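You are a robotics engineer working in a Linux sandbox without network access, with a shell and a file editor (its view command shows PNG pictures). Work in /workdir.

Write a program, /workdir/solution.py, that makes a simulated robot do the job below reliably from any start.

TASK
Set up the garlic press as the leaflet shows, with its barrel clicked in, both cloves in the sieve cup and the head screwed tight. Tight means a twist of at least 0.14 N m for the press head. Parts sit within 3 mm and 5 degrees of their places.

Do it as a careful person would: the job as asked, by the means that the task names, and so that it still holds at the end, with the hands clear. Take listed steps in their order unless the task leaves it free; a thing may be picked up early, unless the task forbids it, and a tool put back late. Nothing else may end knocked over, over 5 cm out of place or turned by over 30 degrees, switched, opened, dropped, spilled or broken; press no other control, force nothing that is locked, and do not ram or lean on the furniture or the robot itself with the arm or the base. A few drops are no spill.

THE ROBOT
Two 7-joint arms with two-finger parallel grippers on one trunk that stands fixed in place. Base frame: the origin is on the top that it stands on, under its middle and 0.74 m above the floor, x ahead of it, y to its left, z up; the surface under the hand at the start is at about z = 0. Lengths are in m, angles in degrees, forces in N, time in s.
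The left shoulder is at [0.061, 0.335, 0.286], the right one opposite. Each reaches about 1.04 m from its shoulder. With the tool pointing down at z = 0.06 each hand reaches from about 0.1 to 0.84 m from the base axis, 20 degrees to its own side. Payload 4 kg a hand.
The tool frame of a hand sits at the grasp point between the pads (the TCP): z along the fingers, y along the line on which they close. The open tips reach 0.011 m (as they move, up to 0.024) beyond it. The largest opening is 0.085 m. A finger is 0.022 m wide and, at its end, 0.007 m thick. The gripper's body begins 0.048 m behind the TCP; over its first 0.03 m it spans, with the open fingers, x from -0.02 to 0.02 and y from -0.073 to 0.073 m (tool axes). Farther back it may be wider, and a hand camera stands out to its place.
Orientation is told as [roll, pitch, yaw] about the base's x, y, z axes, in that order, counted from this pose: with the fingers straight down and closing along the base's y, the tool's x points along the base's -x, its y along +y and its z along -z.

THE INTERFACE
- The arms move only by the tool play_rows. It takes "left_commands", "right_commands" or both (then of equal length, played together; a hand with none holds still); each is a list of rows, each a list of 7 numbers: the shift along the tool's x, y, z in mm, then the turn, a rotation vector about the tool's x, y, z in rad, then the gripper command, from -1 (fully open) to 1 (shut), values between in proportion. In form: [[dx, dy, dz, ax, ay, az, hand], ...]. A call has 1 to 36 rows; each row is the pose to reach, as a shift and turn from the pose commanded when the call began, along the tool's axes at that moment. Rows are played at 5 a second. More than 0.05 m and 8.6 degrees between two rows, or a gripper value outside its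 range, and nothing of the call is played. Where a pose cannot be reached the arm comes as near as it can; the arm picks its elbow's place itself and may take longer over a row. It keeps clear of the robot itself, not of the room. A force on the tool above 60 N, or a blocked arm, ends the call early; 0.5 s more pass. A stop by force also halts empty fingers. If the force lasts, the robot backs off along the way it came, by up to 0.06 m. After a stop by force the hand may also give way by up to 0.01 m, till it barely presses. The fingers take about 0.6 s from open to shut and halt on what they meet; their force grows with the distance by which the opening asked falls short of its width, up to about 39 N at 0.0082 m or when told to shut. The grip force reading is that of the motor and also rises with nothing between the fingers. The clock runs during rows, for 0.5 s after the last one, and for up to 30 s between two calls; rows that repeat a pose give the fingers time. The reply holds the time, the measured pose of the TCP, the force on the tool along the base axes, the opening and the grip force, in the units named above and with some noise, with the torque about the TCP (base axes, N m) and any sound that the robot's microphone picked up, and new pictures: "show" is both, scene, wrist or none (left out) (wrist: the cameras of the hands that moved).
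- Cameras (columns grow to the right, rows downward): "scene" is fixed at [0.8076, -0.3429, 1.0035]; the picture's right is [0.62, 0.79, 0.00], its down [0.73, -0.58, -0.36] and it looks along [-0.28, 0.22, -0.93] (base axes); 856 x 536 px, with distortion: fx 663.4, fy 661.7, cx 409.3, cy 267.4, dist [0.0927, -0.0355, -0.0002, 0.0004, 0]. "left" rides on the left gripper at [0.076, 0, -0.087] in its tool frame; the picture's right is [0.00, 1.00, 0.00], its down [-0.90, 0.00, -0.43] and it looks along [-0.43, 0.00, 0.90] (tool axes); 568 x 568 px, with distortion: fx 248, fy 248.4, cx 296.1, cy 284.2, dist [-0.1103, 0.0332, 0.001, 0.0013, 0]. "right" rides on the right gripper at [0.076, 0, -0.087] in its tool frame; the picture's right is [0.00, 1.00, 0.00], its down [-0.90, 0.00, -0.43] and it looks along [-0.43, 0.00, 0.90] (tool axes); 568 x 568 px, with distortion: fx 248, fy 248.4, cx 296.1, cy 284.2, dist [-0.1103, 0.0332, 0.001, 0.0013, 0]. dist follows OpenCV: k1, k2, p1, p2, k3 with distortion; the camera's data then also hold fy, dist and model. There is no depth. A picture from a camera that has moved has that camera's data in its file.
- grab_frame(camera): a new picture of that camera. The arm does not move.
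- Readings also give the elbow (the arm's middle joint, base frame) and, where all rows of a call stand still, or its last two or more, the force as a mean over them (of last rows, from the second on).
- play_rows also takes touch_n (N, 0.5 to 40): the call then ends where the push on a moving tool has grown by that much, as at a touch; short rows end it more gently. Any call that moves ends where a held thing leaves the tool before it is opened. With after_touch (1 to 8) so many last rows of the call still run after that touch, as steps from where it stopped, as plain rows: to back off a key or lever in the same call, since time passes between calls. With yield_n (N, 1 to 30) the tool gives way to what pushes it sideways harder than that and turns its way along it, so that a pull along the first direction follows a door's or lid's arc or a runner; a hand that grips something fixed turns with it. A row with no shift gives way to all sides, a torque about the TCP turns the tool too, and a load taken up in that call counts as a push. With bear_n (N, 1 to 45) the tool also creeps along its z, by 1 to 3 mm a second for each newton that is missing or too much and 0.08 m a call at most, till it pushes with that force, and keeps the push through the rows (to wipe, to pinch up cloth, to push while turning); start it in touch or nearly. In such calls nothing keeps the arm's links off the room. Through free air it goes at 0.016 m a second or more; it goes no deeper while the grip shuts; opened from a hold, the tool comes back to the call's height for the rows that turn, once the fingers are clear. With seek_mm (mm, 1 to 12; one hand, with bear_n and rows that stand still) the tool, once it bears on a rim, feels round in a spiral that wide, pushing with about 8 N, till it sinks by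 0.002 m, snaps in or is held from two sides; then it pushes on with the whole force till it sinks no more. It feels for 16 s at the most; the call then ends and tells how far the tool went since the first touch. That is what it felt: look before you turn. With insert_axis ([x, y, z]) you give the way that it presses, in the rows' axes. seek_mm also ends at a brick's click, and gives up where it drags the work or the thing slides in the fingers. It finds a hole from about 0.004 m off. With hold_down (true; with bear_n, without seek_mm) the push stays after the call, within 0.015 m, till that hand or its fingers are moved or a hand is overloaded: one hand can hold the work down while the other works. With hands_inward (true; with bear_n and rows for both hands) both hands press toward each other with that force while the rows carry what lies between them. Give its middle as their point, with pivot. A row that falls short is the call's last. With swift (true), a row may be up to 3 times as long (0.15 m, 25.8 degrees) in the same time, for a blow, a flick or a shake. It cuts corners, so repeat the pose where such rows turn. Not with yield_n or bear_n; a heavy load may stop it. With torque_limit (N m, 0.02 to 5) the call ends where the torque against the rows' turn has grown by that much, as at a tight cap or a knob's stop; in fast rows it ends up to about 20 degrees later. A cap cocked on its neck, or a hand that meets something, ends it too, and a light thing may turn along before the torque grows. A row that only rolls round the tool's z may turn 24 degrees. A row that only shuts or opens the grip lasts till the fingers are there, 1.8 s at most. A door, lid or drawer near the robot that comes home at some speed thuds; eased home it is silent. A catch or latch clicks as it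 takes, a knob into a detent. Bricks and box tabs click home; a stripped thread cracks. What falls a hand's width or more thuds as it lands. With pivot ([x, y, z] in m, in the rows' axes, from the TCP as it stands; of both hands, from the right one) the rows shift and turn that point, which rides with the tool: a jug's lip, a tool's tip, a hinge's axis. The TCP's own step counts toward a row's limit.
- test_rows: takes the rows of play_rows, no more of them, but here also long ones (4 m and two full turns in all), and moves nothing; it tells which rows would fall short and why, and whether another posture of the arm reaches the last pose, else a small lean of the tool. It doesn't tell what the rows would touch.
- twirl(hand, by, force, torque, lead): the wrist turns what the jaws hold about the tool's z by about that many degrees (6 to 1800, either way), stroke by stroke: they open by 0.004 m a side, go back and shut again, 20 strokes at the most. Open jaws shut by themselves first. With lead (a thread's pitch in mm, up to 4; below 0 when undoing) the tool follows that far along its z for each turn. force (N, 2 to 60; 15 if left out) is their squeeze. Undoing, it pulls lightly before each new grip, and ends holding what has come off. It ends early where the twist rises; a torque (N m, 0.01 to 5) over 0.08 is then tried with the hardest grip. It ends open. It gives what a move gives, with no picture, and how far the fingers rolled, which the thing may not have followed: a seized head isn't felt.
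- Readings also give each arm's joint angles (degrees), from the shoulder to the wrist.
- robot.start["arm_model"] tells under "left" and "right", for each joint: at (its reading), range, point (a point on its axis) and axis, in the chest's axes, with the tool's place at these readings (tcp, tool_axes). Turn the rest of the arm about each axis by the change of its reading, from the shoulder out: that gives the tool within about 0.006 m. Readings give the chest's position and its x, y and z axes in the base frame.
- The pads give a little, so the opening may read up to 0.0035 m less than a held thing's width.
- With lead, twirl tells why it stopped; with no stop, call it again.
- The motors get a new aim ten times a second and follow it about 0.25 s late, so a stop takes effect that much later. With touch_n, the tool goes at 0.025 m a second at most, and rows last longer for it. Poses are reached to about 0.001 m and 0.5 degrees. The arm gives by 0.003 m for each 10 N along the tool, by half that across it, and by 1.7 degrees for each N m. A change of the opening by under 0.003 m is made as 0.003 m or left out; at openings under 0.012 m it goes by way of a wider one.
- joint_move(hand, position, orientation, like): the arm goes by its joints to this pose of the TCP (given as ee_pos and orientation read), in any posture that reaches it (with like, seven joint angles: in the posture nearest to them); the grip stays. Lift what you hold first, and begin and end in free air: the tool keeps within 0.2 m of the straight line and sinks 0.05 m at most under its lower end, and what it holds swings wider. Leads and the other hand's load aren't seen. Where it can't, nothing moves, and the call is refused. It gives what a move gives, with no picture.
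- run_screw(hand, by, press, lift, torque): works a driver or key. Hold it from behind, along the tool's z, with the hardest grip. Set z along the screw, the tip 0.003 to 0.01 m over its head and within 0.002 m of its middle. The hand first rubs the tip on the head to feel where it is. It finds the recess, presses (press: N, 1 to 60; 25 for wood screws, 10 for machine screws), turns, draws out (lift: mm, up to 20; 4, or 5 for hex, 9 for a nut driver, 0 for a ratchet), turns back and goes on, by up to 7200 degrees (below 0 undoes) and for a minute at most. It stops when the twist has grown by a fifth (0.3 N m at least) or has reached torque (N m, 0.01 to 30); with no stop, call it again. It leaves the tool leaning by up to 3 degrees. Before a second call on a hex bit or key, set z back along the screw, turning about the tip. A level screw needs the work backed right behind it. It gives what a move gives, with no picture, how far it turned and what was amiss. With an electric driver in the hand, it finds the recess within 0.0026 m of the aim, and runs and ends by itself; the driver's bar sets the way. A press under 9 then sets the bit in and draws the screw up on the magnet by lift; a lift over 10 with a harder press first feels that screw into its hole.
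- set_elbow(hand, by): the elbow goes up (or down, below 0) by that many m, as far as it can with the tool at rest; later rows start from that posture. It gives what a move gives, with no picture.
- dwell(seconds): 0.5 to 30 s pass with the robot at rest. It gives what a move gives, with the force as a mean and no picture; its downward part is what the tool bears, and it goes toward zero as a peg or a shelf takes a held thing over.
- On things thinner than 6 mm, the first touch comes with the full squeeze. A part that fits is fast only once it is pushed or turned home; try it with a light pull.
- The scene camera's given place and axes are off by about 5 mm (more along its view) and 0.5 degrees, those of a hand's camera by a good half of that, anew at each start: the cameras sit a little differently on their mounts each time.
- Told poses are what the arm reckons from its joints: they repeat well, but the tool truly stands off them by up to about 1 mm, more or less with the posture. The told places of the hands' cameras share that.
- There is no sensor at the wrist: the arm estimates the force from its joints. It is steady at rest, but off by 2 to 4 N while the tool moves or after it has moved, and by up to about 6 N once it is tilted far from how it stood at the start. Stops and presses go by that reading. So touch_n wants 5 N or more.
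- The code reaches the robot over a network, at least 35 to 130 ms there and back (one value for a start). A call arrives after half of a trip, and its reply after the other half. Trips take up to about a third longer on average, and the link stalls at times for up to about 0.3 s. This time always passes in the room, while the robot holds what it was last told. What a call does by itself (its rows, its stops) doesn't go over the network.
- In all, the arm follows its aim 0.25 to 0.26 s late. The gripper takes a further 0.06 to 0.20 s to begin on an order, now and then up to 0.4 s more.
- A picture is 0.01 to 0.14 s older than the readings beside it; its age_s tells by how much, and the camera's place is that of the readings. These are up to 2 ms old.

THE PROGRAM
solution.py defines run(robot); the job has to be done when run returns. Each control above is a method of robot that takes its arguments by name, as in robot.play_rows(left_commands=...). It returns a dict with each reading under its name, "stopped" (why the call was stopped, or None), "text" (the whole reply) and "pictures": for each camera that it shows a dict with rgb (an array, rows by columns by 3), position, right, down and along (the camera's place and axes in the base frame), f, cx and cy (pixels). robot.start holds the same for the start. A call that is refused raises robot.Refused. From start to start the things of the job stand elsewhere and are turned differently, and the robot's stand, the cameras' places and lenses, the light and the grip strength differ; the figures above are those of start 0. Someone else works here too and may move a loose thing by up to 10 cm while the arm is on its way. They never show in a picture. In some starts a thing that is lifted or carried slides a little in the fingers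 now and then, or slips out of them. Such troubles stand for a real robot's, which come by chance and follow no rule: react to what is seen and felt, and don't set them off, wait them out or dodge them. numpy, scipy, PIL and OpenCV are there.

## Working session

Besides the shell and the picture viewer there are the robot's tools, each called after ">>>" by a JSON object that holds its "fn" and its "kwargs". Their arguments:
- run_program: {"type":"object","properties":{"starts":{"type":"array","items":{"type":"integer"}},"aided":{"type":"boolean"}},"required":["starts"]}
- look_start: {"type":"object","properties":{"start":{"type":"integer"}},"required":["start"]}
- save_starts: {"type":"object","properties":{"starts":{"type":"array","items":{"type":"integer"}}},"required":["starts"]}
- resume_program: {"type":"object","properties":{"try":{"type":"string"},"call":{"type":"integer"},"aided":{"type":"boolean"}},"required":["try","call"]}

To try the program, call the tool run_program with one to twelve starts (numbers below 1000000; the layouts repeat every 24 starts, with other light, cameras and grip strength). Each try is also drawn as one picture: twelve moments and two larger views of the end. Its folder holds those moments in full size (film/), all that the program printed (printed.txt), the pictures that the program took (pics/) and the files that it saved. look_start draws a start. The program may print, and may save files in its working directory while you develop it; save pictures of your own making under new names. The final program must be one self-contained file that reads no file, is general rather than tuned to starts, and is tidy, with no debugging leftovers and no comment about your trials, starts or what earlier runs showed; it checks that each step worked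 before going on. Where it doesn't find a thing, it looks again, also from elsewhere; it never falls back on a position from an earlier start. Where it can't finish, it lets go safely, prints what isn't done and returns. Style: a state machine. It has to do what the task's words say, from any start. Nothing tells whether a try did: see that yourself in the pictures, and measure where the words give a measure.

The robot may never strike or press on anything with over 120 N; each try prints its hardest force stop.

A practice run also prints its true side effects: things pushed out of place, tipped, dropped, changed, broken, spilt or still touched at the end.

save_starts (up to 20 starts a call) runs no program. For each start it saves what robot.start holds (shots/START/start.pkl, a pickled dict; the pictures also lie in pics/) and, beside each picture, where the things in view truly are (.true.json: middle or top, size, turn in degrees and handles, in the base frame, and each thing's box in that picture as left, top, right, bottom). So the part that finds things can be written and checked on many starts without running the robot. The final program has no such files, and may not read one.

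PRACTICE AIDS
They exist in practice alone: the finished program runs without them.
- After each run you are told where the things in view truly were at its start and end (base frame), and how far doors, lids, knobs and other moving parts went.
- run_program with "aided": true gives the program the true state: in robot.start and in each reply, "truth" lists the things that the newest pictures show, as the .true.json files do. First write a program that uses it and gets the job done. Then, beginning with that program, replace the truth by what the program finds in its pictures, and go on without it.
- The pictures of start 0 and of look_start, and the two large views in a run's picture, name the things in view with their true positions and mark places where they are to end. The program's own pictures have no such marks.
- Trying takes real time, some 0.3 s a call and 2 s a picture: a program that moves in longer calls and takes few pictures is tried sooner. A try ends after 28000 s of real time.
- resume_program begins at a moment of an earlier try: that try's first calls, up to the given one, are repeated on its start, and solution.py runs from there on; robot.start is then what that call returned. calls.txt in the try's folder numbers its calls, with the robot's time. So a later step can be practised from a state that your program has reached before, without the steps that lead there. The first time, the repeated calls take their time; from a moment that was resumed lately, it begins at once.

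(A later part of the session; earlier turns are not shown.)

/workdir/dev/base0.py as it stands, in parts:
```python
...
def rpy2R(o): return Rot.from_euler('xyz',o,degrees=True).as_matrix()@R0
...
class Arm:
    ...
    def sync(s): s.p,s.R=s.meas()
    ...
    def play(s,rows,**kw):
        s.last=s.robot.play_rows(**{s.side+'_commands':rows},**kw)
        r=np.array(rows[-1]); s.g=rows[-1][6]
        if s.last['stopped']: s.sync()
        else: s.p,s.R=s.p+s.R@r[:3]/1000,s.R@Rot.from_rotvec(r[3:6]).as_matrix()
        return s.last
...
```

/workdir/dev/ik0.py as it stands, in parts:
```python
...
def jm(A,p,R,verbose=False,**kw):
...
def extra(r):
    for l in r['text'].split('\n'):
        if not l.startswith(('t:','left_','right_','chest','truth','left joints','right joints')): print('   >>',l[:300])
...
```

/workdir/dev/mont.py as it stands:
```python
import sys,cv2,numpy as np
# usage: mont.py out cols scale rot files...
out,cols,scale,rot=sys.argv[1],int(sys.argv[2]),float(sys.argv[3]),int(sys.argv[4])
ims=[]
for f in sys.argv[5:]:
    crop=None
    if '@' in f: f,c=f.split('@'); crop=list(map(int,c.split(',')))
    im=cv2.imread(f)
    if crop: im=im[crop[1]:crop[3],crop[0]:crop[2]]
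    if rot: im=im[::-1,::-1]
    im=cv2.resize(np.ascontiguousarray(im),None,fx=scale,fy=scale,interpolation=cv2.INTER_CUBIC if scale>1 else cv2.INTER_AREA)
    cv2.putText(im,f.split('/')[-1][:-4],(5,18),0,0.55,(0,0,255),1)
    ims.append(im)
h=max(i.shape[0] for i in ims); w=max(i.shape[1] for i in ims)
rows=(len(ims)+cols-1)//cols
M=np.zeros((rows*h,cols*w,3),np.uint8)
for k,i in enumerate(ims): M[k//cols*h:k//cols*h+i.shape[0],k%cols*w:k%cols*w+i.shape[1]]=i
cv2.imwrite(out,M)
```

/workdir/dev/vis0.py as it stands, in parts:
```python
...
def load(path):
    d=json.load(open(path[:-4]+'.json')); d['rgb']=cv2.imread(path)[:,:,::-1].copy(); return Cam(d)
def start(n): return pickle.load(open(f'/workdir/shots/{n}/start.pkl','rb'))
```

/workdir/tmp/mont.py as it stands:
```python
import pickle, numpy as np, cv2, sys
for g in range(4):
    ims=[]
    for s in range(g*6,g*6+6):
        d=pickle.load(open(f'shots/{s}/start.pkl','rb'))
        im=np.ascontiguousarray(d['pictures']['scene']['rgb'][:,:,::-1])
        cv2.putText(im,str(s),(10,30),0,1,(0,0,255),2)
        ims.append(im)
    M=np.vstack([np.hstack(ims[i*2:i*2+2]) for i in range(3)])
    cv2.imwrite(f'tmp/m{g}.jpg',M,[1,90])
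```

View /workdir/start0/pics/000_scene.png

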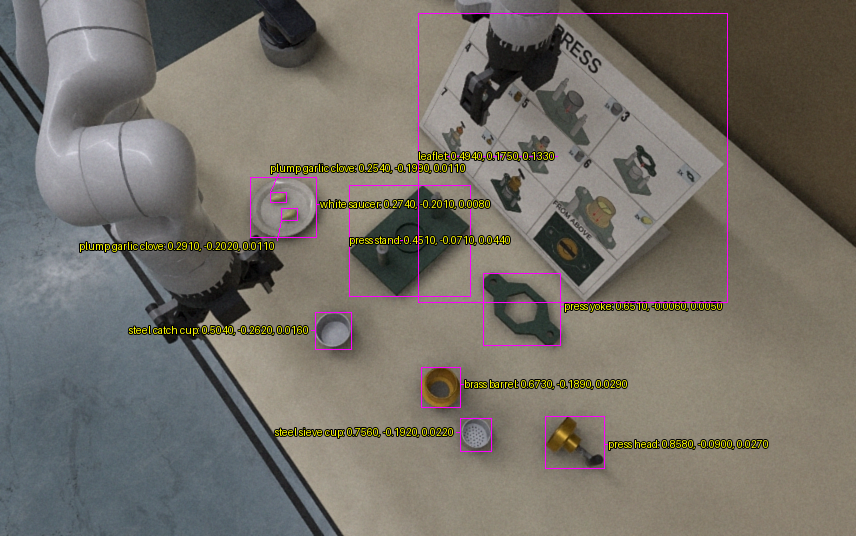

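```bash
cd /workdir; cat solution.py | tail -40; cat shots/0/pics/000_scene.true.json | head -60; python -c "
import pickle
s=pickle.load(open('shots/0/start.pkl','rb'))
print(s['arm_model']); print(s['text'])
"; ls runs/006_start14 runs/003_start0/pics
```

```text
    if r['stopped']: A.sync()
    return True
def extra(r):
    for l in r['text'].split('\n'):
        if not l.startswith(('t:','left_','right_','chest','truth','left joints','right joints')): print('   >>',l[:300])
def look(A,target,dist,az,el,flip=1):
    t=np.array(target,float); d=np.array([np.cos(np.radians(az))*np.cos(np.radians(el)),np.sin(np.radians(az))*np.cos(np.radians(el)),np.sin(np.radians(el))])
    right=flip*np.array([-np.sin(np.radians(az)),np.cos(np.radians(az)),0])
    return look_pose(t+d*dist,t,right)
def where(A,name,k=0):
    r=A.robot.grab_frame(camera='scene')
    for t in r['truth']:
        if name in t['name']: return np.array(t['centre'])
    for t in A.robot.start['truth']:
        if name in t['name']: return np.array(t['centre'])
def shoot(A,h,views):
    for az,el,dist in views:
        p,R=look(A,h,dist,az,el,-1)
        up=np.array([0,0,max(0.02,0.17-p[2])])
        if jm(A,p+up,R,psis=[-20,-10,0,10,20]):
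            A.go(p); r=A.robot.grab_frame(camera=A.side); A.go(p+up)
def run(robot):
    A=Arm(robot,'right'); L=Arm(robot,'left')
    st=[t for t in robot.start['truth'] if 'stand' in t['name']][0]['centre']
    L.go(L.p+[0,0,0.08])
    if st[0]>0.65:
        L.go([0.42,0.2,0.38])
        shoot(A,where(A,'barrel'),[(180,89,0.17),(180,55,0.17),(270,55,0.17),(270,30,0.2),(225,25,0.22),(320,40,0.19),(0,60,0.17)])
        shoot(A,where(A,'yoke'),[(180,89,0.19),(200,60,0.19),(270,60,0.19),(0,65,0.19)])
        shoot(A,where(A,'catch'),[(180,89,0.17),(200,55,0.16),(270,50,0.16),(240,28,0.2),(90,60,0.17)])
        shoot(A,where(A,'saucer'),[(270,89,0.15),(270,55,0.14),(0,50,0.14),(300,30,0.18),(90,60,0.15)])
    elif st[0]>0.4:
        L.go([0.42,0.2,0.38])
        shoot(A,where(A,'sieve'),[(180,89,0.17),(200,60,0.17),(270,55,0.16),(270,30,0.2),(320,40,0.18),(0,60,0.17)])
        shoot(A,where(A,'stand'),[(180,89,0.22),(180,60,0.22),(270,60,0.22),(0,60,0.22),(90,65,0.22),(330,35,0.27),(240,40,0.25)])
    else:
        L.go([0.45,0.35,0.38])
        for az,el,dist,z in [(0,20,0.3,0.15),(-60,15,0.3,0.15),(-60,60,0.35,0.1),(0,0,0.4,0.45),(-50,0,0.4,0.45)]:
            p,R=look(A,[0,0,z],dist,az,el,-1); 
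            if jm(A,p,R): A.pic()
{"time_s": 0.0, "things": [{"name": "press stand", "centre": [0.451, -0.071, 0.044], "size": [0.17, 0.11, 0.088], "yaw": 97.0, "tilt": 0, "foot_top_z": [0.0, 0.088], "box": [349, 185, 470, 296]}, {"name": "steel catch cup", "centre": [0.504, -0.262, 0.016], "size": [0.054, 0.054, 0.032], "yaw": 45.0, "tilt": 0, "foot_top_z": [0.0, 0.032], "box": [315, 312, 351, 349]}, {"name": "press yoke", "centre": [0.651, -0.006, 0.005], "size": [0.148, 0.072, 0.01], "yaw": -174.0, "tilt": 0, "foot_top_z": [0.0, 0.01], "box": [483, 273, 560, 345]}, {"name": "steel sieve cup", "centre": [0.756, -0.192, 0.022], "size": [0.04, 0.04, 0.044], "yaw": -34.0, "tilt": 0, "foot_top_z": [0.0, 0.044], "box": [460, 418, 491, 451]}, {"name": "plump garlic clove", "centre": [0.254, -0.199, 0.011], "size": [0.015, 0.027, 0.013], "yaw": -12.0, "tilt": 9, "foot_top_z": [0.003, 0.02], "box": [270, 192, 286, 202]}, {"name": "plump garlic clove", "centre": [0.291, -0.202, 0.011], "size": [0.015, 0.027, 0.013], "yaw": 4.0, "tilt": 9, "foot_top_z": [0.003, 0.02], "box": [281, 208, 297, 220]}, {"name": "brass barrel", "centre": [0.673, -0.189, 0.029], "size": [0.058, 0.057, 0.058], "yaw": 108.0, "tilt": 0, "foot_top_z": [0.0, 0.058], "box": [421, 367, 460, 407]}, {"name": "press head", "centre": [0.858, -0.09, 0.027], "size": [0.054, 0.054, 0.07], "yaw": -58.0, "tilt": 90, "foot_top_z": [0.0, 0.054], "box": [545, 416, 604, 468]}, {"name": "leaflet", "centre": [0.494, 0.175, 0.133], "size": [0.42, 0.193, 0.265], "yaw": 0.0, "tilt": 0, "foot_top_z": [0.0, 0.265], "box": [418, 13, 727, 302]}, {"name": "white saucer", "centre": [0.274, -0.201, 0.008], "size": [0.11, 0.11, 0.015], "yaw": -5.0, "tilt": 0, "foot_top_z": [0.0, 0.015], "box": [250, 177, 316, 237]}]}{'left': {'at': [12.01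, 25.67, -28.16, 88.53, 12.66, 68.95, 137.63], 'range': [[-175.0, 175.0], [-126.0, 126.0], [-175.0, 175.0], [2.0, 145.0], [-175.0, 175.0], [-117.0, 117.0], [-175.0, 175.0]], 'point': [[0.06, 0.33, -0.1283], [0.0611, 0.3353, 0.0], [0.1516, 0.3225, 0.1897], [0.2369, 0.2986, 0.3806], [0.3768, 0.1626, 0.3071], [0.4498, 0.0959, 0.2691], [0.4497, 0.0957, 0.1016]], 'axis': [[0.0, 0.0, -1.0], [0.208, 0.9781, 0.0], [0.4237, -0.0901, 0.9013], [0.5994, 0.7739, -0.2044], [0.6897, -0.629, -0.3587], [0.6739, 0.7389, 0.0001], [0.0004, -0.0002, -1.0]], 'slides': [False, False, False, False, False, False, False], 'tcp': [0.4498, 0.0957, -0.0404], 'tool_axes': [[-1.0, 0.0, -0.0004], [0.0, 1.0, -0.0002], [0.0004, -0.0002, -1.0]]}, 'right': {'at': [37.98, 25.16, 61.41, 94.9, -22.87, 73.66, -152.25], 'range': [[-175.0, 175.0], [-126.0, 126.0], [-175.0, 175.0], [2.0, 145.0], [-175.0, 175.0], [-117.0, 117.0], [-175.0, 175.0]], 'point': [[0.06, -0.33, -0.1283], [0.0633, -0.3342, 0.0], [0.1377, -0.2842, 0.1905], [0.2104, -0.2237, 0.3785], [0.3896, -0.3112, 0.3177], [0.4797, -0.3583, 0.2881], [0.48, -0.3583, 0.1206]], 'axis': [[0.0, 0.0, 1.0], [-0.6153, 0.7883, 0.0], [-0.3352, -0.2616, -0.9051], [0.332, 0.8663, -0.3733], [-0.8499, 0.4464, 0.2801], [0.465, 0.8853, -0.0002], [-0.0011, 0.0008, 1.0]], 'slides': [False, False, False, False, False, False, False], 'tcp': [0.4801, -0.3584, -0.0214], 'tool_axes': [[-1.0, -0.0006, -0.0011], [-0.0006, 1.0, -0.0008], [0.0011, -0.0008, -1.0]]}}
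t: 0.0
left_ee_pos: [0.4497, 0.0957, 0.2453]
left_orientation: [0.0, 0.0, 0.0]
left_force: [0.0, 0.0, 0.0]
left_moment: [0.0, 0.0, 0.0]
left_gripper_width: 0.0853
left_gripper_force: 0.0
left_joint angles: [12.0, 25.7, -28.2, 88.5, 12.7, 69.0, 137.6]
left_elbow: [0.2373, 0.2989, 0.6661]
right_ee_pos: [0.4801, -0.3586, 0.2643]
right_orientation: [0.0, -0.1, 0.0]
right_force: [0.0, 0.0, 0.0]
right_moment: [0.0, 0.0, 0.0]
right_gripper_width: 0.0853
right_gripper_force: 0.1
right_joint angles: [38.0, 25.2, 61.4, 94.9, -22.9, 73.7, -152.3]
right_elbow: [0.2101, -0.2241, 0.664]
chest position: [-0.0, 0.0, 0.286]
chest axes: [[1.0, -0.0002, 0.0], [0.0002, 1.0, 0.0], [0.0, 0.0, 1.0]]
runs/003_start0/pics:
000_left.json
000_left.png
000_right.json
000_right.png
000_scene.json
000_scene.png
006_right.json
006_right.png
009_right.json
009_right.png
011_right.json
011_right.png
013_right.json
013_right.png
015_right.json
015_right.png
018_right.json
018_right.png
020_right.json
020_right.png
026_right.json
026_right.png
028_right.json
028_right.png
033_right.json
033_right.png
035_right.json
035_right.png
040_right.json
040_right.png
042_right.json
042_right.png
047_right.json
047_right.png
049_right.json
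049_right.png
054_right.json
054_right.png
056_right.json
056_right.png
061_right.json
061_right.png
063_right.json
063_right.png
068_right.json
068_right.png
070_right.json
070_right.png
071_scene.json
071_scene.png

runs/006_start14:
calls.txt
film
film.png
pics
printed.txt
solution.py
```

```bash
cd /workdir; python dev/mont.py tmp/m.png 3 1.0 1 runs/003_start0/pics/{006,009,011,013,015,018}_right.png; ls tmp | head -80
```

```text
a.jpg
a.png
b.jpg
c.jpg
m.png
m0.jpg
m1.jpg
m2.jpg
m3.jpg
mont.py
t.py
```

View /workdir/tmp/m.png

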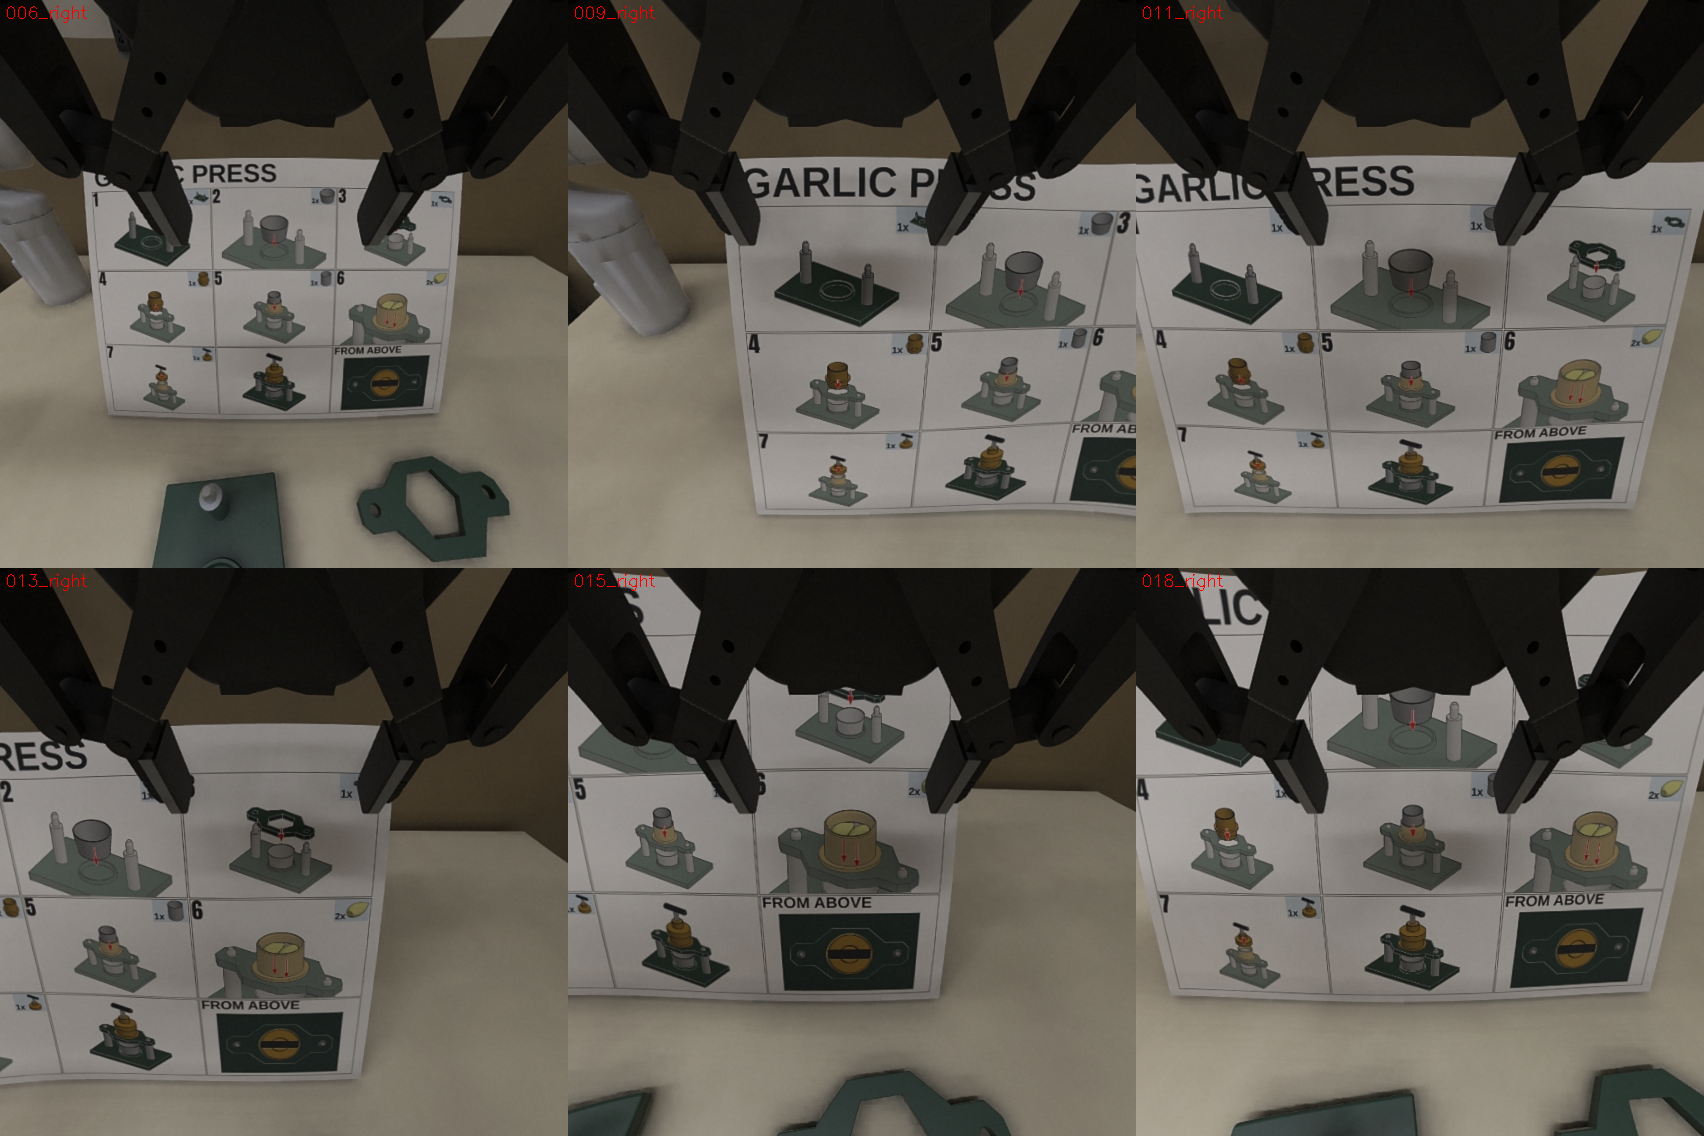

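```bash
cd /workdir; python - <<'E'
import json,numpy as np
for n in range(24):
    T={}
    for c in ('scene','left','right'):
        for t in json.load(open(f'shots/{n}/pics/000_{c}.true.json'))['things']:
            T[t['name']]=t
    print(n,' '.join('%s(%.2f,%.2f,%d)'%(k.split()[-2 if 'cup' in k else -1][:5],*v['centre'][:2],v['yaw']) for k,v in sorted(T.items()) if 'clove' not in k))
E
```

```text
0 barre(0.67,-0.19,108) leafl(0.49,0.17,0) head(0.86,-0.09,-58) stand(0.45,-0.07,97) yoke(0.65,-0.01,-174) catch(0.50,-0.26,45) sieve(0.76,-0.19,-34) sauce(0.27,-0.20,-5)
1 barre(0.72,-0.25,-80) leafl(0.57,0.22,5) head(0.60,-0.25,102) stand(0.45,-0.22,-95) yoke(0.71,-0.06,47) catch(0.50,-0.06,105) sieve(0.85,-0.23,-141) sauce(0.27,-0.04,13)
2 barre(0.02,-0.16,32) leafl(0.51,0.02,-77) head(0.15,-0.45,-164) stand(0.20,-0.04,104) yoke(0.33,-0.30,-22) catch(0.27,0.14,-180) sieve(0.10,-0.24,-38) sauce(0.18,0.26,-89)
3 barre(0.73,-0.27,-75) leafl(0.51,0.17,3) head(0.91,-0.28,-57) stand(0.56,-0.18,172) yoke(0.67,-0.04,-21) catch(0.38,-0.19,-116) sieve(0.85,-0.01,-66) sauce(0.31,-0.04,-4)
4 barre(0.12,-0.22,-25) leafl(0.57,0.04,-102) head(0.15,-0.41,-14) stand(0.23,0.01,-78) yoke(0.32,-0.21,-95) catch(0.09,0.09,-58) sieve(0.35,0.03,-128) sauce(0.23,0.31,-102)
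5 barre(0.13,-0.09,110) leafl(0.49,-0.09,-98) head(0.22,-0.43,-99) stand(0.22,0.03,177) yoke(0.25,-0.13,-77) catch(0.15,0.14,122) sieve(0.29,-0.32,117) sauce(0.20,0.27,-75)
6 barre(0.54,-0.30,-41) leafl(0.47,0.19,-12) head(0.71,-0.14,123) stand(0.48,-0.09,178) yoke(0.88,-0.08,64) catch(0.26,-0.03,120) sieve(0.67,-0.27,-6) sauce(0.25,-0.17,17)
7 barre(0.09,-0.11,113) leafl(0.55,0.11,-99) head(0.23,-0.14,107) stand(0.22,0.02,13) yoke(0.47,-0.24,-80) catch(0.36,0.11,-87) sieve(0.14,-0.27,-84) sauce(0.21,0.22,-106)
8 barre(0.54,-0.02,166) leafl(0.45,0.20,-8) head(0.70,-0.32,-81) stand(0.51,-0.17,104) yoke(0.70,-0.06,124) catch(0.67,-0.22,162) sieve(0.92,-0.21,34) sauce(0.32,-0.16,22)
9 barre(0.14,-0.07,176) leafl(0.56,0.12,-81) head(0.24,-0.28,42) stand(0.23,0.09,-93) yoke(0.36,-0.17,-98) catch(0.10,0.04,174) sieve(0.36,0.17,178) sauce(0.20,0.27,-89)
10 barre(0.29,-0.24,-99) leafl(0.55,0.01,-85) head(0.07,-0.15,66) stand(0.14,0.01,-82) yoke(0.36,-0.10,86) catch(0.28,0.08,-130) sieve(0.36,-0.33,155) sauce(0.23,0.26,-58)
11 barre(0.60,-0.01,-89) leafl(0.54,0.21,16) head(0.71,-0.10,168) stand(0.55,-0.24,-81) yoke(0.90,-0.05,75) catch(0.34,-0.00,19) sieve(0.78,-0.25,-116) sauce(0.33,-0.17,28)
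12 barre(0.23,-0.31,-50) leafl(0.57,0.03,-78) head(0.01,-0.20,-173) stand(0.29,0.10,94) yoke(0.36,-0.12,-73) catch(0.23,-0.06,-139) sieve(0.06,-0.09,-148) sauce(0.28,0.28,-64)
13 barre(0.73,-0.32,161) leafl(0.60,0.19,-10) head(0.92,-0.10,65) stand(0.53,-0.23,9) yoke(0.75,-0.10,33) catch(0.47,-0.11,-79) sieve(0.70,-0.23,144)
14 barre(0.50,-0.26,-1) leafl(0.66,0.20,12) head(0.78,-0.28,-145) stand(0.70,-0.09,-76) yoke(0.46,-0.08,167) catch(0.41,-0.19,95) sieve(0.82,-0.20,35) sauce(0.27,-0.10,2)
15 barre(0.77,-0.31,179) leafl(0.59,0.21,-5) head(0.72,-0.21,65) stand(0.43,-0.16,-96) yoke(0.70,-0.07,-162) catch(0.56,-0.07,-16) sieve(0.63,-0.18,-102) sauce(0.28,-0.11,6)
16 barre(0.58,-0.23,6) leafl(0.67,0.19,-15) head(0.87,-0.24,142) stand(0.51,-0.08,166) yoke(0.72,-0.18,-59) catch(0.37,0.11,-28) sieve(0.90,-0.11,81) sauce(0.26,-0.16,35)
17 barre(0.57,-0.23,123) leafl(0.44,0.17,-2) head(0.70,-0.13,70) stand(0.52,-0.04,6) yoke(0.76,-0.33,179) catch(0.39,-0.17,122) sieve(0.83,-0.01,94) sauce(0.34,-0.06,3)
18 barre(0.50,0.03,-19) leafl(0.57,0.21,-5) head(0.78,-0.32,75) stand(0.60,-0.18,6) yoke(0.66,0.01,168) catch(0.49,-0.06,-139) sieve(0.87,-0.22,61) sauce(0.32,-0.23,-38)
19 barre(0.40,-0.08,-131) leafl(0.62,0.21,-10) head(0.78,-0.13,-30) stand(0.62,-0.22,-165) yoke(0.93,-0.10,162) catch(0.23,0.01,-71) sieve(0.68,-0.03,35) sauce(0.38,-0.21,-15)
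20 barre(0.53,0.04,72) leafl(0.58,0.20,-1) head(0.86,-0.01,161) stand(0.58,-0.20,-85) yoke(0.77,-0.15,98) catch(0.26,-0.04,0) sieve(0.81,-0.30,9) sauce(0.36,-0.22,-31)
21 barre(0.76,-0.24,-30) leafl(0.63,0.20,6) head(0.92,0.00,103) stand(0.53,-0.01,-166) yoke(0.55,-0.16,-172) catch(0.47,-0.31,-166) sieve(0.77,-0.12,-177) sauce(0.27,-0.14,2)
22 barre(0.09,-0.15,159) leafl(0.57,0.18,-72) head(0.13,-0.01,-40) stand(0.26,0.06,81) yoke(0.34,-0.21,-73) catch(0.20,0.24,87) sieve(0.23,-0.10,54) sauce(0.27,0.40,-63)
23 barre(0.44,0.01,-71) leafl(0.61,0.21,2) head(0.89,-0.24,-159) stand(0.46,-0.18,-123) yoke(0.68,0.01,-4) catch(0.65,-0.11,-137) sieve(0.59,-0.27,-100) sauce(0.25,-0.06,36)
```

```bash
cd /workdir; cat > dev/exlib.py <<'E'
np.set_printoptions(precision=4,suppress=True,linewidth=200)
def G(w): return float(np.clip(1-w/0.0425,-1,1))
def D(yaw,pitch=0): return rpy2R([0,pitch,yaw])
class X(Arm):
    def __init__(s,robot,side):
        Arm.__init__(s,robot,side); s.T={}; s.note(robot.start); s.g=G(robot.start[side+'_gripper_width'])
    def note(s,r):
        cl=[t for t in r.get('truth',[]) if 'clove' in t['name']]
        for t in r.get('truth',[]): s.T[t['name']]=t
        if cl: s.cl=cl
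    def t(s,name): return [t for k,t in s.T.items() if name in k][0]
    def c(s,name): return np.array(s.t(name)['centre'])
    def see(s,*names,cam=None):
        r=s.robot.grab_frame(camera=cam or s.side); s.note(r)
        for n in names:
            for t in r['truth']:
                if n in t['name']: print('  T',t['name'],t['centre'],t['yaw'],t['tilt'],t['foot_top_z'],{k:v for k,v in t.items() if k not in('name','centre','yaw','tilt','foot_top_z','box','size')})
    def rep(s,tag,r):
        s.last=r
        print(tag,'t',r['t'],'p',r[s.side+'_ee_pos'],'o',r[s.side+'_orientation'],'F',r[s.side+'_force'],'M',r[s.side+'_moment'],'w',r[s.side+'_gripper_width'],r[s.side+'_gripper_force'],r['stopped']); extra(r)
    def mv(s,p=None,R=None,g=None,step=0.04,ang=8,n=None,hold=1,tag='mv',**kw):
        p=s.p if p is None else np.array(p); R=s.R if R is None else R; g=s.g if g is None else g
        while True:
            rows=s.rows(p,R,g,step,ang,n,hold)
            if len(rows)<=36: r=s.play(rows,**kw); break
            s.play(rows[:30])
        if 'bear_n' in kw: s.sync()
        if tag!='mv' or r['stopped']: s.rep(tag,r)
        else: extra(r)
        return r
    def up(s,dz,**kw): return s.mv(s.p+[0,0,dz],**kw)
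    def travel(s,p,R,z=0.22):
        if s.p[2]<z: s.mv([*s.p[:2],z])
        jm(s,[p[0],p[1],max(z,p[2])],R,psis=[-20,-10,0,10,20]); s.mv(p)
E
cat > dev/ex5.py <<'E'
def near(y,ref,per=180): return ref+(y-ref+per/2)%per-per/2
def run(robot):
    A=X(robot,'right'); L=X(robot,'left')
    L.up(0.08); L.mv([0.42,0.2,0.38]); A.see('stand',cam='scene')
    S=A.c('stand'); sy=A.t('stand')['yaw']
    # tool yaw such that closing axis is perpendicular to post axis
    ty=near(sy,180); print('ty',ty)
    def pick(name,yaw,z,w,open_=0.085):
        A.mv(g=G(open_)); c=A.c(name); A.travel([*c[:2],0.13],D(yaw)); A.see(name); c=A.c(name)
        A.mv([*c[:2],0.13]); A.see(name); c=A.c(name); A.mv([*c[:2],z]); A.see(name); A.mv(g=G(w),tag='grip'); A.see(name); A.up(0.03); A.see(name)
    def align(name,z,yaw):
        A.travel([*S[:2],z],D(yaw)); A.see(name,'stand')
        for i in range(2):
            d=A.c('stand')-A.c(name); d[2]=0; A.mv(A.p+d); A.see(name)
    pick('catch',ty,0.034,0.046,0.075); align('catch',0.07,ty)
    A.up(-0.035,touch_n=8,step=0.005,tag='down'); A.see('catch'); A.mv(g=G(0.07),tag='open'); A.up(0.1); A.see('catch','stand')
    yy=near(A.t('yoke')['yaw'],180)
    pick('yoke',yy,0.0185,0.062); align('yoke',0.115,ty)
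    A.up(-0.04,touch_n=8,step=0.005,tag='down'); A.see('yoke'); A.mv(g=-1,tag='open'); A.up(0.1); A.see('yoke','stand')
    pick('barrel',180,0.056,0.035,0.07); align('barrel',0.15,ty)
    dy=near(A.t('yoke')['yaw']-A.t('barrel')['yaw'],0,60); print('dy',dy); A.mv(R=D(ty+dy)); A.see('barrel','yoke')
    A.up(-0.045,touch_n=8,step=0.005,tag='down'); A.see('barrel')
    for f in (5,10,15,20,30,40):
        A.mv(hold=5,bear_n=f,tag='bear%d'%f); A.see('barrel')
    A.mv(g=G(0.07),tag='open'); A.up(0.1); A.see('barrel','yoke','stand')
    pick('sieve',180,0.058,0.035,0.06); align('sieve',0.18,ty)
    A.up(-0.05,touch_n=8,step=0.005,tag='down'); A.see('sieve'); A.mv(g=G(0.06),tag='open'); A.see('sieve'); A.up(0.06); A.see('sieve','barrel')
    A.see('sieve',cam='scene')
E
cat dev/base0.py dev/ik0.py dev/exlib.py dev/ex5.py > solution.py
```

```text
(no output)
```

>>> {"fn": "run_program", "kwargs": {"starts": [15], "aided": true}}

```text
start 15: the program ran to its end; ended at 134 s after 121 calls; force stops 0; side effects: none; picture: runs/007_start15/film.png
truly, at the start (base frame, m): press stand middle [0.431, -0.162, 0.044], turned -96.0 degrees; steel catch cup middle [0.557, -0.065, 0.016], turned -16.0 degrees; press yoke middle [0.696, -0.074, 0.005], turned -162.0 degrees; steel sieve cup middle [0.633, -0.18, 0.022], turned -102.0 degrees; plump garlic clove middle [0.262, -0.108, 0.011], turned -1.0 degrees; plump garlic clove middle [0.3, -0.104, 0.011], turned 15.0 degrees; brass barrel middle [0.77, -0.311, 0.029], turned 179.0 degrees; press head middle [0.719, -0.214, 0.027], turned 65.0 degrees; white saucer middle [0.282, -0.106, 0.008], turned 6.0 degrees; leaflet middle [0.588, 0.213, 0.133], turned -5.0 degrees
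truly, at the end (base frame, m): press stand middle [0.431, -0.162, 0.044], turned -96.0 degrees; steel catch cup middle [0.431, -0.162, 0.031], turned -16.0 degrees; press yoke middle [0.43, -0.162, 0.075], turned -96.0 degrees; steel sieve cup middle [0.623, -0.184, 0.022], turned -99.0 degrees; plump garlic clove middle [0.262, -0.108, 0.011], turned -1.0 degrees; plump garlic clove middle [0.3, -0.104, 0.011], turned 15.0 degrees; brass barrel middle [0.43, -0.162, 0.087], turned -155.0 degrees; press head middle [0.719, -0.214, 0.027], turned 65.0 degrees; white saucer middle [0.282, -0.106, 0.008], turned 6.0 degrees; leaflet middle [0.588, 0.213, 0.133], turned -5.0 degrees
nap
  T brass barrel [0.431, -0.162, 0.087] -156.0 0 [0.058, 0.116] {}
bear40 t 97.2 p [0.4307, -0.1618, 0.1052] o [0.0, 0.0, -75.0] F [-8.7, -4.6, 35.7] M [-0.27, 0.29, 0.01] w 0.0465 38.0 None
  T brass barrel [0.431, -0.162, 0.087] -155.0 0 [0.058, 0.116] {}
open t 99.6 p [0.4303, -0.1622, 0.1054] o [-0.1, 0.0, -75.0] F [-0.9, 0.2, 2.3] M [-0.22, -0.08, -0.12] w 0.07 0.1 None
  T brass barrel [0.43, -0.162, 0.087] -155.0 0 [0.058, 0.116] {}
  T press yoke [0.43, -0.162, 0.075] -96.0 0 [0.07, 0.08] {}
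  T press stand [0.431, -0.162, 0.044] -96.0 0 [0.0, 0.088] {}
jm [ 0.633 -0.18   0.22 ] [  0.   0. 180.] err [0.3 0.3 0. ] 0.2 dq [ 0.  0.  1. -0. -1.  0.  1.] q [ 15.  43.   0.  59.  -0.  78. -15.] dt 5.5 None
  T steel sieve cup [0.633, -0.18, 0.022] -102.0 0 [0.0, 0.044] {}
  T steel sieve cup [0.633, -0.18, 0.022] -102.0 0 [0.0, 0.044] {}
  T steel sieve cup [0.633, -0.18, 0.022] -102.0 0 [0.0, 0.044] {}
grip t 115.1 p [0.633, -0.1802, 0.0581] o [0.0, -0.1, -179.8] F [-0.4, 1.1, 2.3] M [-0.17, -0.11, -0.35] w 0.04 22.6 None
  T steel sieve cup [0.633, -0.18, 0.022] -102.0 0 [0.0, 0.044] {}
mv t 116.5 p [0.6328, -0.18, 0.0878] o [0.0, 0.0, -179.8] F [-1.2, 0.3, 3.2] M [-0.09, -0.07, -0.06] w 0.0347 0.1 stopped in row 2 (right hand): the held thing left the tool; the commanded pose is now the measured one
   >> stopped in row 2 (right hand): the held thing left the tool; the commanded pose is now the measured one
  T steel sieve cup [0.623, -0.184, 0.022] -99.0 0 [0.0, 0.044] {}
jm [ 0.431 -0.162  0.22 ] [  0.   0. -96.] err [-0.1  0.4  0. ] 0.2 dq [-1. -0. -1.  0.  0. -0. -0.] q [ 24.  19.  -0. 101.  -0.  60.  60.] dt 4.5 None
  T steel sieve cup [0.623, -0.184, 0.022] -99.0 0 [0.0, 0.044] {}
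  T press stand [0.431, -0.162, 0.044] -96.0 0 [0.0, 0.088] {}
  T steel sieve cup [0.623, -0.184, 0.022] -99.0 0 [0.0, 0.044] {}
  T steel sieve cup [0.623, -0.184, 0.022] -99.0 0 [0.0, 0.044] {}
down t 130.8 p [0.0468, -0.1177, 0.1302] o [0.1, 0.1, -96.0] F [-0.7, -1.1, 2.4] M [0.15, -0.02, -0.01] w 0.0347 0.0 None
  T steel sieve cup [0.623, -0.184, 0.022] -99.0 0 [0.0, 0.044] {}
open t 132.3 p [0.0468, -0.1177, 0.1302] o [0.1, 0.1, -96.1] F [-0.7, -1.0, 2.4] M [0.13, -0.01, -0.03] w 0.0599 0.0 None
  T steel sieve cup [0.623, -0.184, 0.022] -99.0 0 [0.0, 0.044] {}
  T steel sieve cup [0.623, -0.184, 0.022] -99.0 0 [0.0, 0.044] {}
  T brass barrel [0.43, -0.162, 0.087] -155.0 0 [0.058, 0.116] {}
  T steel sieve cup [0.623, -0.184, 0.022] -99.0 0 [0.0, 0.044] {}
```

```bash
cd /workdir; cat runs/007_start15/printed.txt | cut -c1-220 | head -100
```

```text
  T press stand [0.431, -0.162, 0.044] -96.0 0 [0.0, 0.088] {}
ty 264.0
jm [ 0.557 -0.065  0.22 ] [  0.   0. -96.] err [-0.2  0.4 -0.4] 0.3 dq [-1.  0. -1.  0.  1. -0. -0.] q [28. 38. -0. 68. -0. 74. 56.] dt 4.8 None
  T steel catch cup [0.557, -0.065, 0.016] -16.0 0 [0.0, 0.032] {}
  T steel catch cup [0.557, -0.065, 0.016] -16.0 0 [0.0, 0.032] {}
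  T steel catch cup [0.557, -0.065, 0.016] -16.0 0 [0.0, 0.032] {}
grip t 15.7 p [0.557, -0.0651, 0.0341] o [0.0, 0.2, -95.8] F [0.4, -0.1, 3.1] M [0.0, 0.12, -0.03] w 0.0529 36.4 None
  T steel catch cup [0.557, -0.065, 0.016] -16.0 0 [0.0, 0.032] {}
  T steel catch cup [0.557, -0.065, 0.046] -16.0 0 [0.03, 0.062] {}
jm [ 0.431 -0.162  0.22 ] [  0.   0. -96.] err [-0.3  0.1 -0.1] 0.4 dq [-2. -0. -3.  0.  1. -0. -0.] q [ 24.  19.  -0. 101.  -0.  60.  60.] dt 2.3 None
  T steel catch cup [0.43, -0.162, 0.051] -16.0 0 [0.035, 0.067] {}
  T press stand [0.431, -0.162, 0.044] -96.0 0 [0.0, 0.088] {}
  T steel catch cup [0.432, -0.162, 0.051] -16.0 0 [0.035, 0.067] {}
  T steel catch cup [0.431, -0.162, 0.052] -16.0 0 [0.036, 0.068] {}
down t 26.9 p [0.4308, -0.1623, 0.0489] o [-0.1, 0.2, -95.8] F [-0.6, -1.0, 4.0] M [0.13, 0.06, 0.0] w 0.0529 36.5 stopped in row 7 (right hand): the force on the tool changed by as much as was asked; the commanded pose 
   >> stopped in row 7 (right hand): the force on the tool changed by as much as was asked; the commanded pose now lies on the row's line, as far along as the tool got
  T steel catch cup [0.431, -0.162, 0.031] -16.0 0 [0.015, 0.047] {}
open t 28.5 p [0.4308, -0.1623, 0.0489] o [-0.1, 0.2, -95.8] F [-0.6, -0.8, 3.5] M [0.1, 0.03, 0.02] w 0.0703 0.0 None
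  T steel catch cup [0.431, -0.162, 0.031] -16.0 0 [0.015, 0.047] {}
  T press stand [0.431, -0.162, 0.044] -96.0 0 [0.0, 0.088] {}
jm [ 0.696 -0.074  0.22 ] [   0.    0. -162.] err [-0.3  0.3  0.2] 0.3 dq [ 0.  0.  1. -1. -1.  0.  0.] q [ 22.  63.   0.  17.  -0. 100.  -4.] dt 4.6 None
  T press yoke [0.696, -0.074, 0.005] -162.0 0 [0.0, 0.01] {}
  T press yoke [0.696, -0.074, 0.005] -162.0 0 [0.0, 0.01] {}
  T press yoke [0.696, -0.074, 0.005] -162.0 0 [0.0, 0.01] {}
grip t 42.9 p [0.6956, -0.0741, 0.0187] o [0.1, 0.0, -161.9] F [-1.5, -0.6, 3.1] M [-0.1, 0.23, -0.14] w 0.072 34.6 None
  T press yoke [0.696, -0.074, 0.005] -162.0 0 [0.0, 0.01] {}
  T press yoke [0.696, -0.074, 0.035] -162.0 0 [0.03, 0.04] {}
jm [ 0.431 -0.162  0.22 ] [  0.   0. -96.] err [ 0.3 -0.1  0.3] 0.2 dq [-2.  0. -3. -0.  1.  0. -1.] q [ 24.  19.  -0. 101.  -0.  60.  60.] dt 4.5 None
mv t 52.1 p [0.4309, -0.1622, 0.1153] o [-0.1, -0.2, -96.2] F [-0.7, -0.8, 1.3] M [0.21, -0.19, -0.02] w 0.0591 0.1 stopped in row 4 (right hand): the held thing left the tool; the commanded pose is now the measured one
   >> stopped in row 4 (right hand): the held thing left the tool; the commanded pose is now the measured one
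  T press yoke [0.431, -0.162, 0.075] -96.0 0 [0.07, 0.08] {}
  T press stand [0.431, -0.162, 0.044] -96.0 0 [0.0, 0.088] {}
  T press yoke [0.431, -0.162, 0.075] -96.0 0 [0.07, 0.08] {}
  T press yoke [0.431, -0.162, 0.075] -96.0 0 [0.07, 0.08] {}
down t 56.3 p [0.4312, -0.162, 0.098] o [-0.1, -0.2, -96.2] F [-0.7, -0.9, 1.6] M [0.11, -0.07, -0.11] w 0.0624 0.0 stopped in row 6 (right hand): the force on the tool changed by as much as was asked; the commanded pose
   >> stopped in row 6 (right hand): the force on the tool changed by as much as was asked; the commanded pose now lies on the row's line, as far along as the tool got
  T press yoke [0.431, -0.162, 0.075] -96.0 0 [0.07, 0.08] {}
open t 57.8 p [0.4312, -0.162, 0.0979] o [-0.1, -0.2, -96.2] F [-0.7, -0.7, 0.7] M [0.11, -0.09, -0.1] w 0.0851 0.1 None
  T press yoke [0.431, -0.162, 0.075] -96.0 0 [0.07, 0.08] {}
  T press stand [0.431, -0.162, 0.044] -96.0 0 [0.0, 0.088] {}
no ik [np.float64(0.77), np.float64(-0.311), 0.22]
  T brass barrel [0.77, -0.311, 0.029] 179.0 0 [0.0, 0.058] {}
  T brass barrel [0.77, -0.311, 0.029] 179.0 0 [0.0, 0.058] {}
  T brass barrel [0.77, -0.311, 0.029] 179.0 0 [0.0, 0.058] {}
grip t 69.0 p [0.7695, -0.3109, 0.0558] o [-0.1, -0.2, -96.2] F [0.3, 0.8, 2.8] M [-0.1, 0.12, -0.32] w 0.0468 37.6 None
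  T brass barrel [0.77, -0.311, 0.029] 179.0 0 [0.0, 0.058] {}
  T brass barrel [0.77, -0.311, 0.059] 179.0 0 [0.03, 0.088] {}
   >> right hand out of reach, approached as far as the arm can: row 3 (row 3: joint 4 at its end (1 is at the shoulder); short by 0.01 m and 0.0 degrees)
jm [ 0.431 -0.162  0.22 ] [  0.   0. -96.] err [0.1 0.3 0.3] 0.1 dq [-2.  0. -3. -0.  1. -0. -1.] q [ 24.  19.  -0. 101.  -0.  60.  60.] dt 5.1 None
  T brass barrel [0.431, -0.162, 0.123] -177.0 0 [0.094, 0.152] {}
  T press stand [0.431, -0.162, 0.044] -96.0 0 [0.0, 0.088] {}
  T brass barrel [0.431, -0.162, 0.123] -177.0 0 [0.094, 0.152] {}
  T brass barrel [0.431, -0.162, 0.123] -177.0 0 [0.094, 0.152] {}
dy 21.0
  T brass barrel [0.431, -0.162, 0.122] -156.0 0 [0.093, 0.151] {}
  T press yoke [0.431, -0.162, 0.075] -96.0 0 [0.07, 0.08] {}
down t 85.5 p [0.4313, -0.1621, 0.1156] o [0.1, 0.0, -74.8] F [-1.8, -0.5, 2.6] M [-0.05, -0.34, -0.07] w 0.0465 37.8 stopped in row 9 (right hand): the force on the tool changed by as much as was asked; the commanded po
   >> stopped in row 9 (right hand): the force on the tool changed by as much as was asked; the commanded pose now lies on the row's line, as far along as the tool got
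  T brass barrel [0.431, -0.162, 0.088] -156.0 0 [0.059, 0.118] {}
bear5 t 87.4 p [0.4313, -0.1622, 0.1156] o [0.1, 0.0, -74.9] F [-1.7, -0.4, 3.0] M [-0.02, -0.35, -0.06] w 0.0465 37.2 None
  T brass barrel [0.431, -0.162, 0.088] -156.0 0 [0.059, 0.118] {}
bear10 t 89.3 p [0.4315, -0.1622, 0.1155] o [0.1, 0.0, -74.9] F [-3.0, -1.0, 9.2] M [-0.12, -0.22, -0.09] w 0.0465 37.9 None
  T brass barrel [0.431, -0.162, 0.088] -156.0 0 [0.059, 0.117] {}
bear15 t 91.3 p [0.4316, -0.1622, 0.1154] o [0.1, 0.0, -74.9] F [-4.1, -1.7, 13.5] M [-0.1, -0.19, -0.08] w 0.0465 38.2 None
  T brass barrel [0.431, -0.162, 0.088] -156.0 0 [0.059, 0.117] {}
bear20 t 93.3 p [0.4316, -0.1622, 0.1154] o [0.1, 0.0, -74.9] F [-5.2, -2.0, 17.7] M [-0.12, -0.14, -0.08] w 0.0465 37.7 None
  T brass barrel [0.431, -0.162, 0.088] -156.0 0 [0.059, 0.117] {}
bear30 t 95.2 p [0.4311, -0.1622, 0.1144] o [0.3, 0.0, -74.9] F [-8.4, -3.3, 29.4] M [-0.08, -0.1, -0.12] w 0.0465 38.2 None
   >> heard: snap
  T brass barrel [0.431, -0.162, 0.087] -156.0 0 [0.058, 0.116] {}
bear40 t 97.2 p [0.4307, -0.1618, 0.1052] o [0.0, 0.0, -75.0] F [-8.7, -4.6, 35.7] M [-0.27, 0.29, 0.01] w 0.0465 38.0 None
  T brass barrel [0.431, -0.162, 0.087] -155.0 0 [0.058, 0.116] {}
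open t 99.6 p [0.4303, -0.1622, 0.1054] o [-0.1, 0.0, -75.0] F [-0.9, 0.2, 2.3] M [-0.22, -0.08, -0.12] w 0.07 0.1 None
  T brass barrel [0.43, -0.162, 0.087] -155.0 0 [0.058, 0.116] {}
  T press yoke [0.43, -0.162, 0.075] -96.0 0 [0.07, 0.08] {}
  T press stand [0.431, -0.162, 0.044] -96.0 0 [0.0, 0.088] {}
jm [ 0.633 -0.18   0.22 ] [  0.   0. 180.] err [0.3 0.3 0. ] 0.2 dq [ 0.  0.  1. -0. -1.  0.  1.] q [ 15.  43.   0.  59.  -0.  78. -15.] dt 5.5 None
  T steel sieve cup [0.633, -0.18, 0.022] -102.0 0 [0.0, 0.044] {}
  T steel sieve cup [0.633, -0.18, 0.022] -102.0 0 [0.0, 0.044] {}
  T steel sieve cup [0.633, -0.18, 0.022] -102.0 0 [0.0, 0.044] {}
grip t 115.1 p [0.633, -0.1802, 0.0581] o [0.0, -0.1, -179.8] F [-0.4, 1.1, 2.3] M [-0.17, -0.11, -0.35] w 0.04 22.6 None
  T steel sieve cup [0.633, -0.18, 0.022] -102.0 0 [0.0, 0.044] {}
mv t 116.5 p [0.6328, -0.18, 0.0878] o [0.0, 0.0, -179.8] F [-1.2, 0.3, 3.2] M [-0.09, -0.07, -0.06] w 0.0347 0.1 stopped in row 2 (right hand): the held thing left the tool; the commanded pose is now the measured one
   >> stopped in row 2 (right hand): the held thing left the tool; the commanded pose is now the measured one
  T steel sieve cup [0.623, -0.184, 0.022] -99.0 0 [0.0, 0.044] {}
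jm [ 0.431 -0.162  0.22 ] [  0.   0. -96.] err [-0.1  0.4  0. ] 0.2 dq [-1. -0. -1.  0.  0. -0. -0.] q [ 24.  19.  -0. 101.  -0.  60.  60.] dt 4.5 None
  T steel sieve cup [0.623, -0.184, 0.022] -99.0 0 [0.0, 0.044] {}
  T press stand [0.431, -0.162, 0.044] -96.0 0 [0.0, 0.088] {}
  T steel sieve cup [0.623, -0.184, 0.022] -99.0 0 [0.0, 0.044] {}
  T steel sieve cup [0.623, -0.184, 0.022] -99.0 0 [0.0, 0.044] {}
down t 130.8 p [0.0468, -0.1177, 0.1302] o [0.1, 0.1, -96.0] F [-0.7, -1.1, 2.4] M [0.15, -0.02, -0.01] w 0.0347 0.0 None
  T steel sieve cup [0.623, -0.184, 0.022] -99.0 0 [0.0, 0.044] {}
open t 132.3 p [0.0468, -0.1177, 0.1302] o [0.1, 0.1, -96.1] F [-0.7, -1.0, 2.4] M [0.13, -0.01, -0.03] w 0.0599 0.0 None
  T steel sieve cup [0.623, -0.184, 0.022] -99.0 0 [0.0, 0.044] {}
  T steel sieve cup [0.623, -0.184, 0.022] -99.0 0 [0.0, 0.044] {}
  T brass barrel [0.43, -0.162, 0.087] -155.0 0 [0.058, 0.116] {}
  T steel sieve cup [0.623, -0.184, 0.022] -99.0 0 [0.0, 0.044] {}
```

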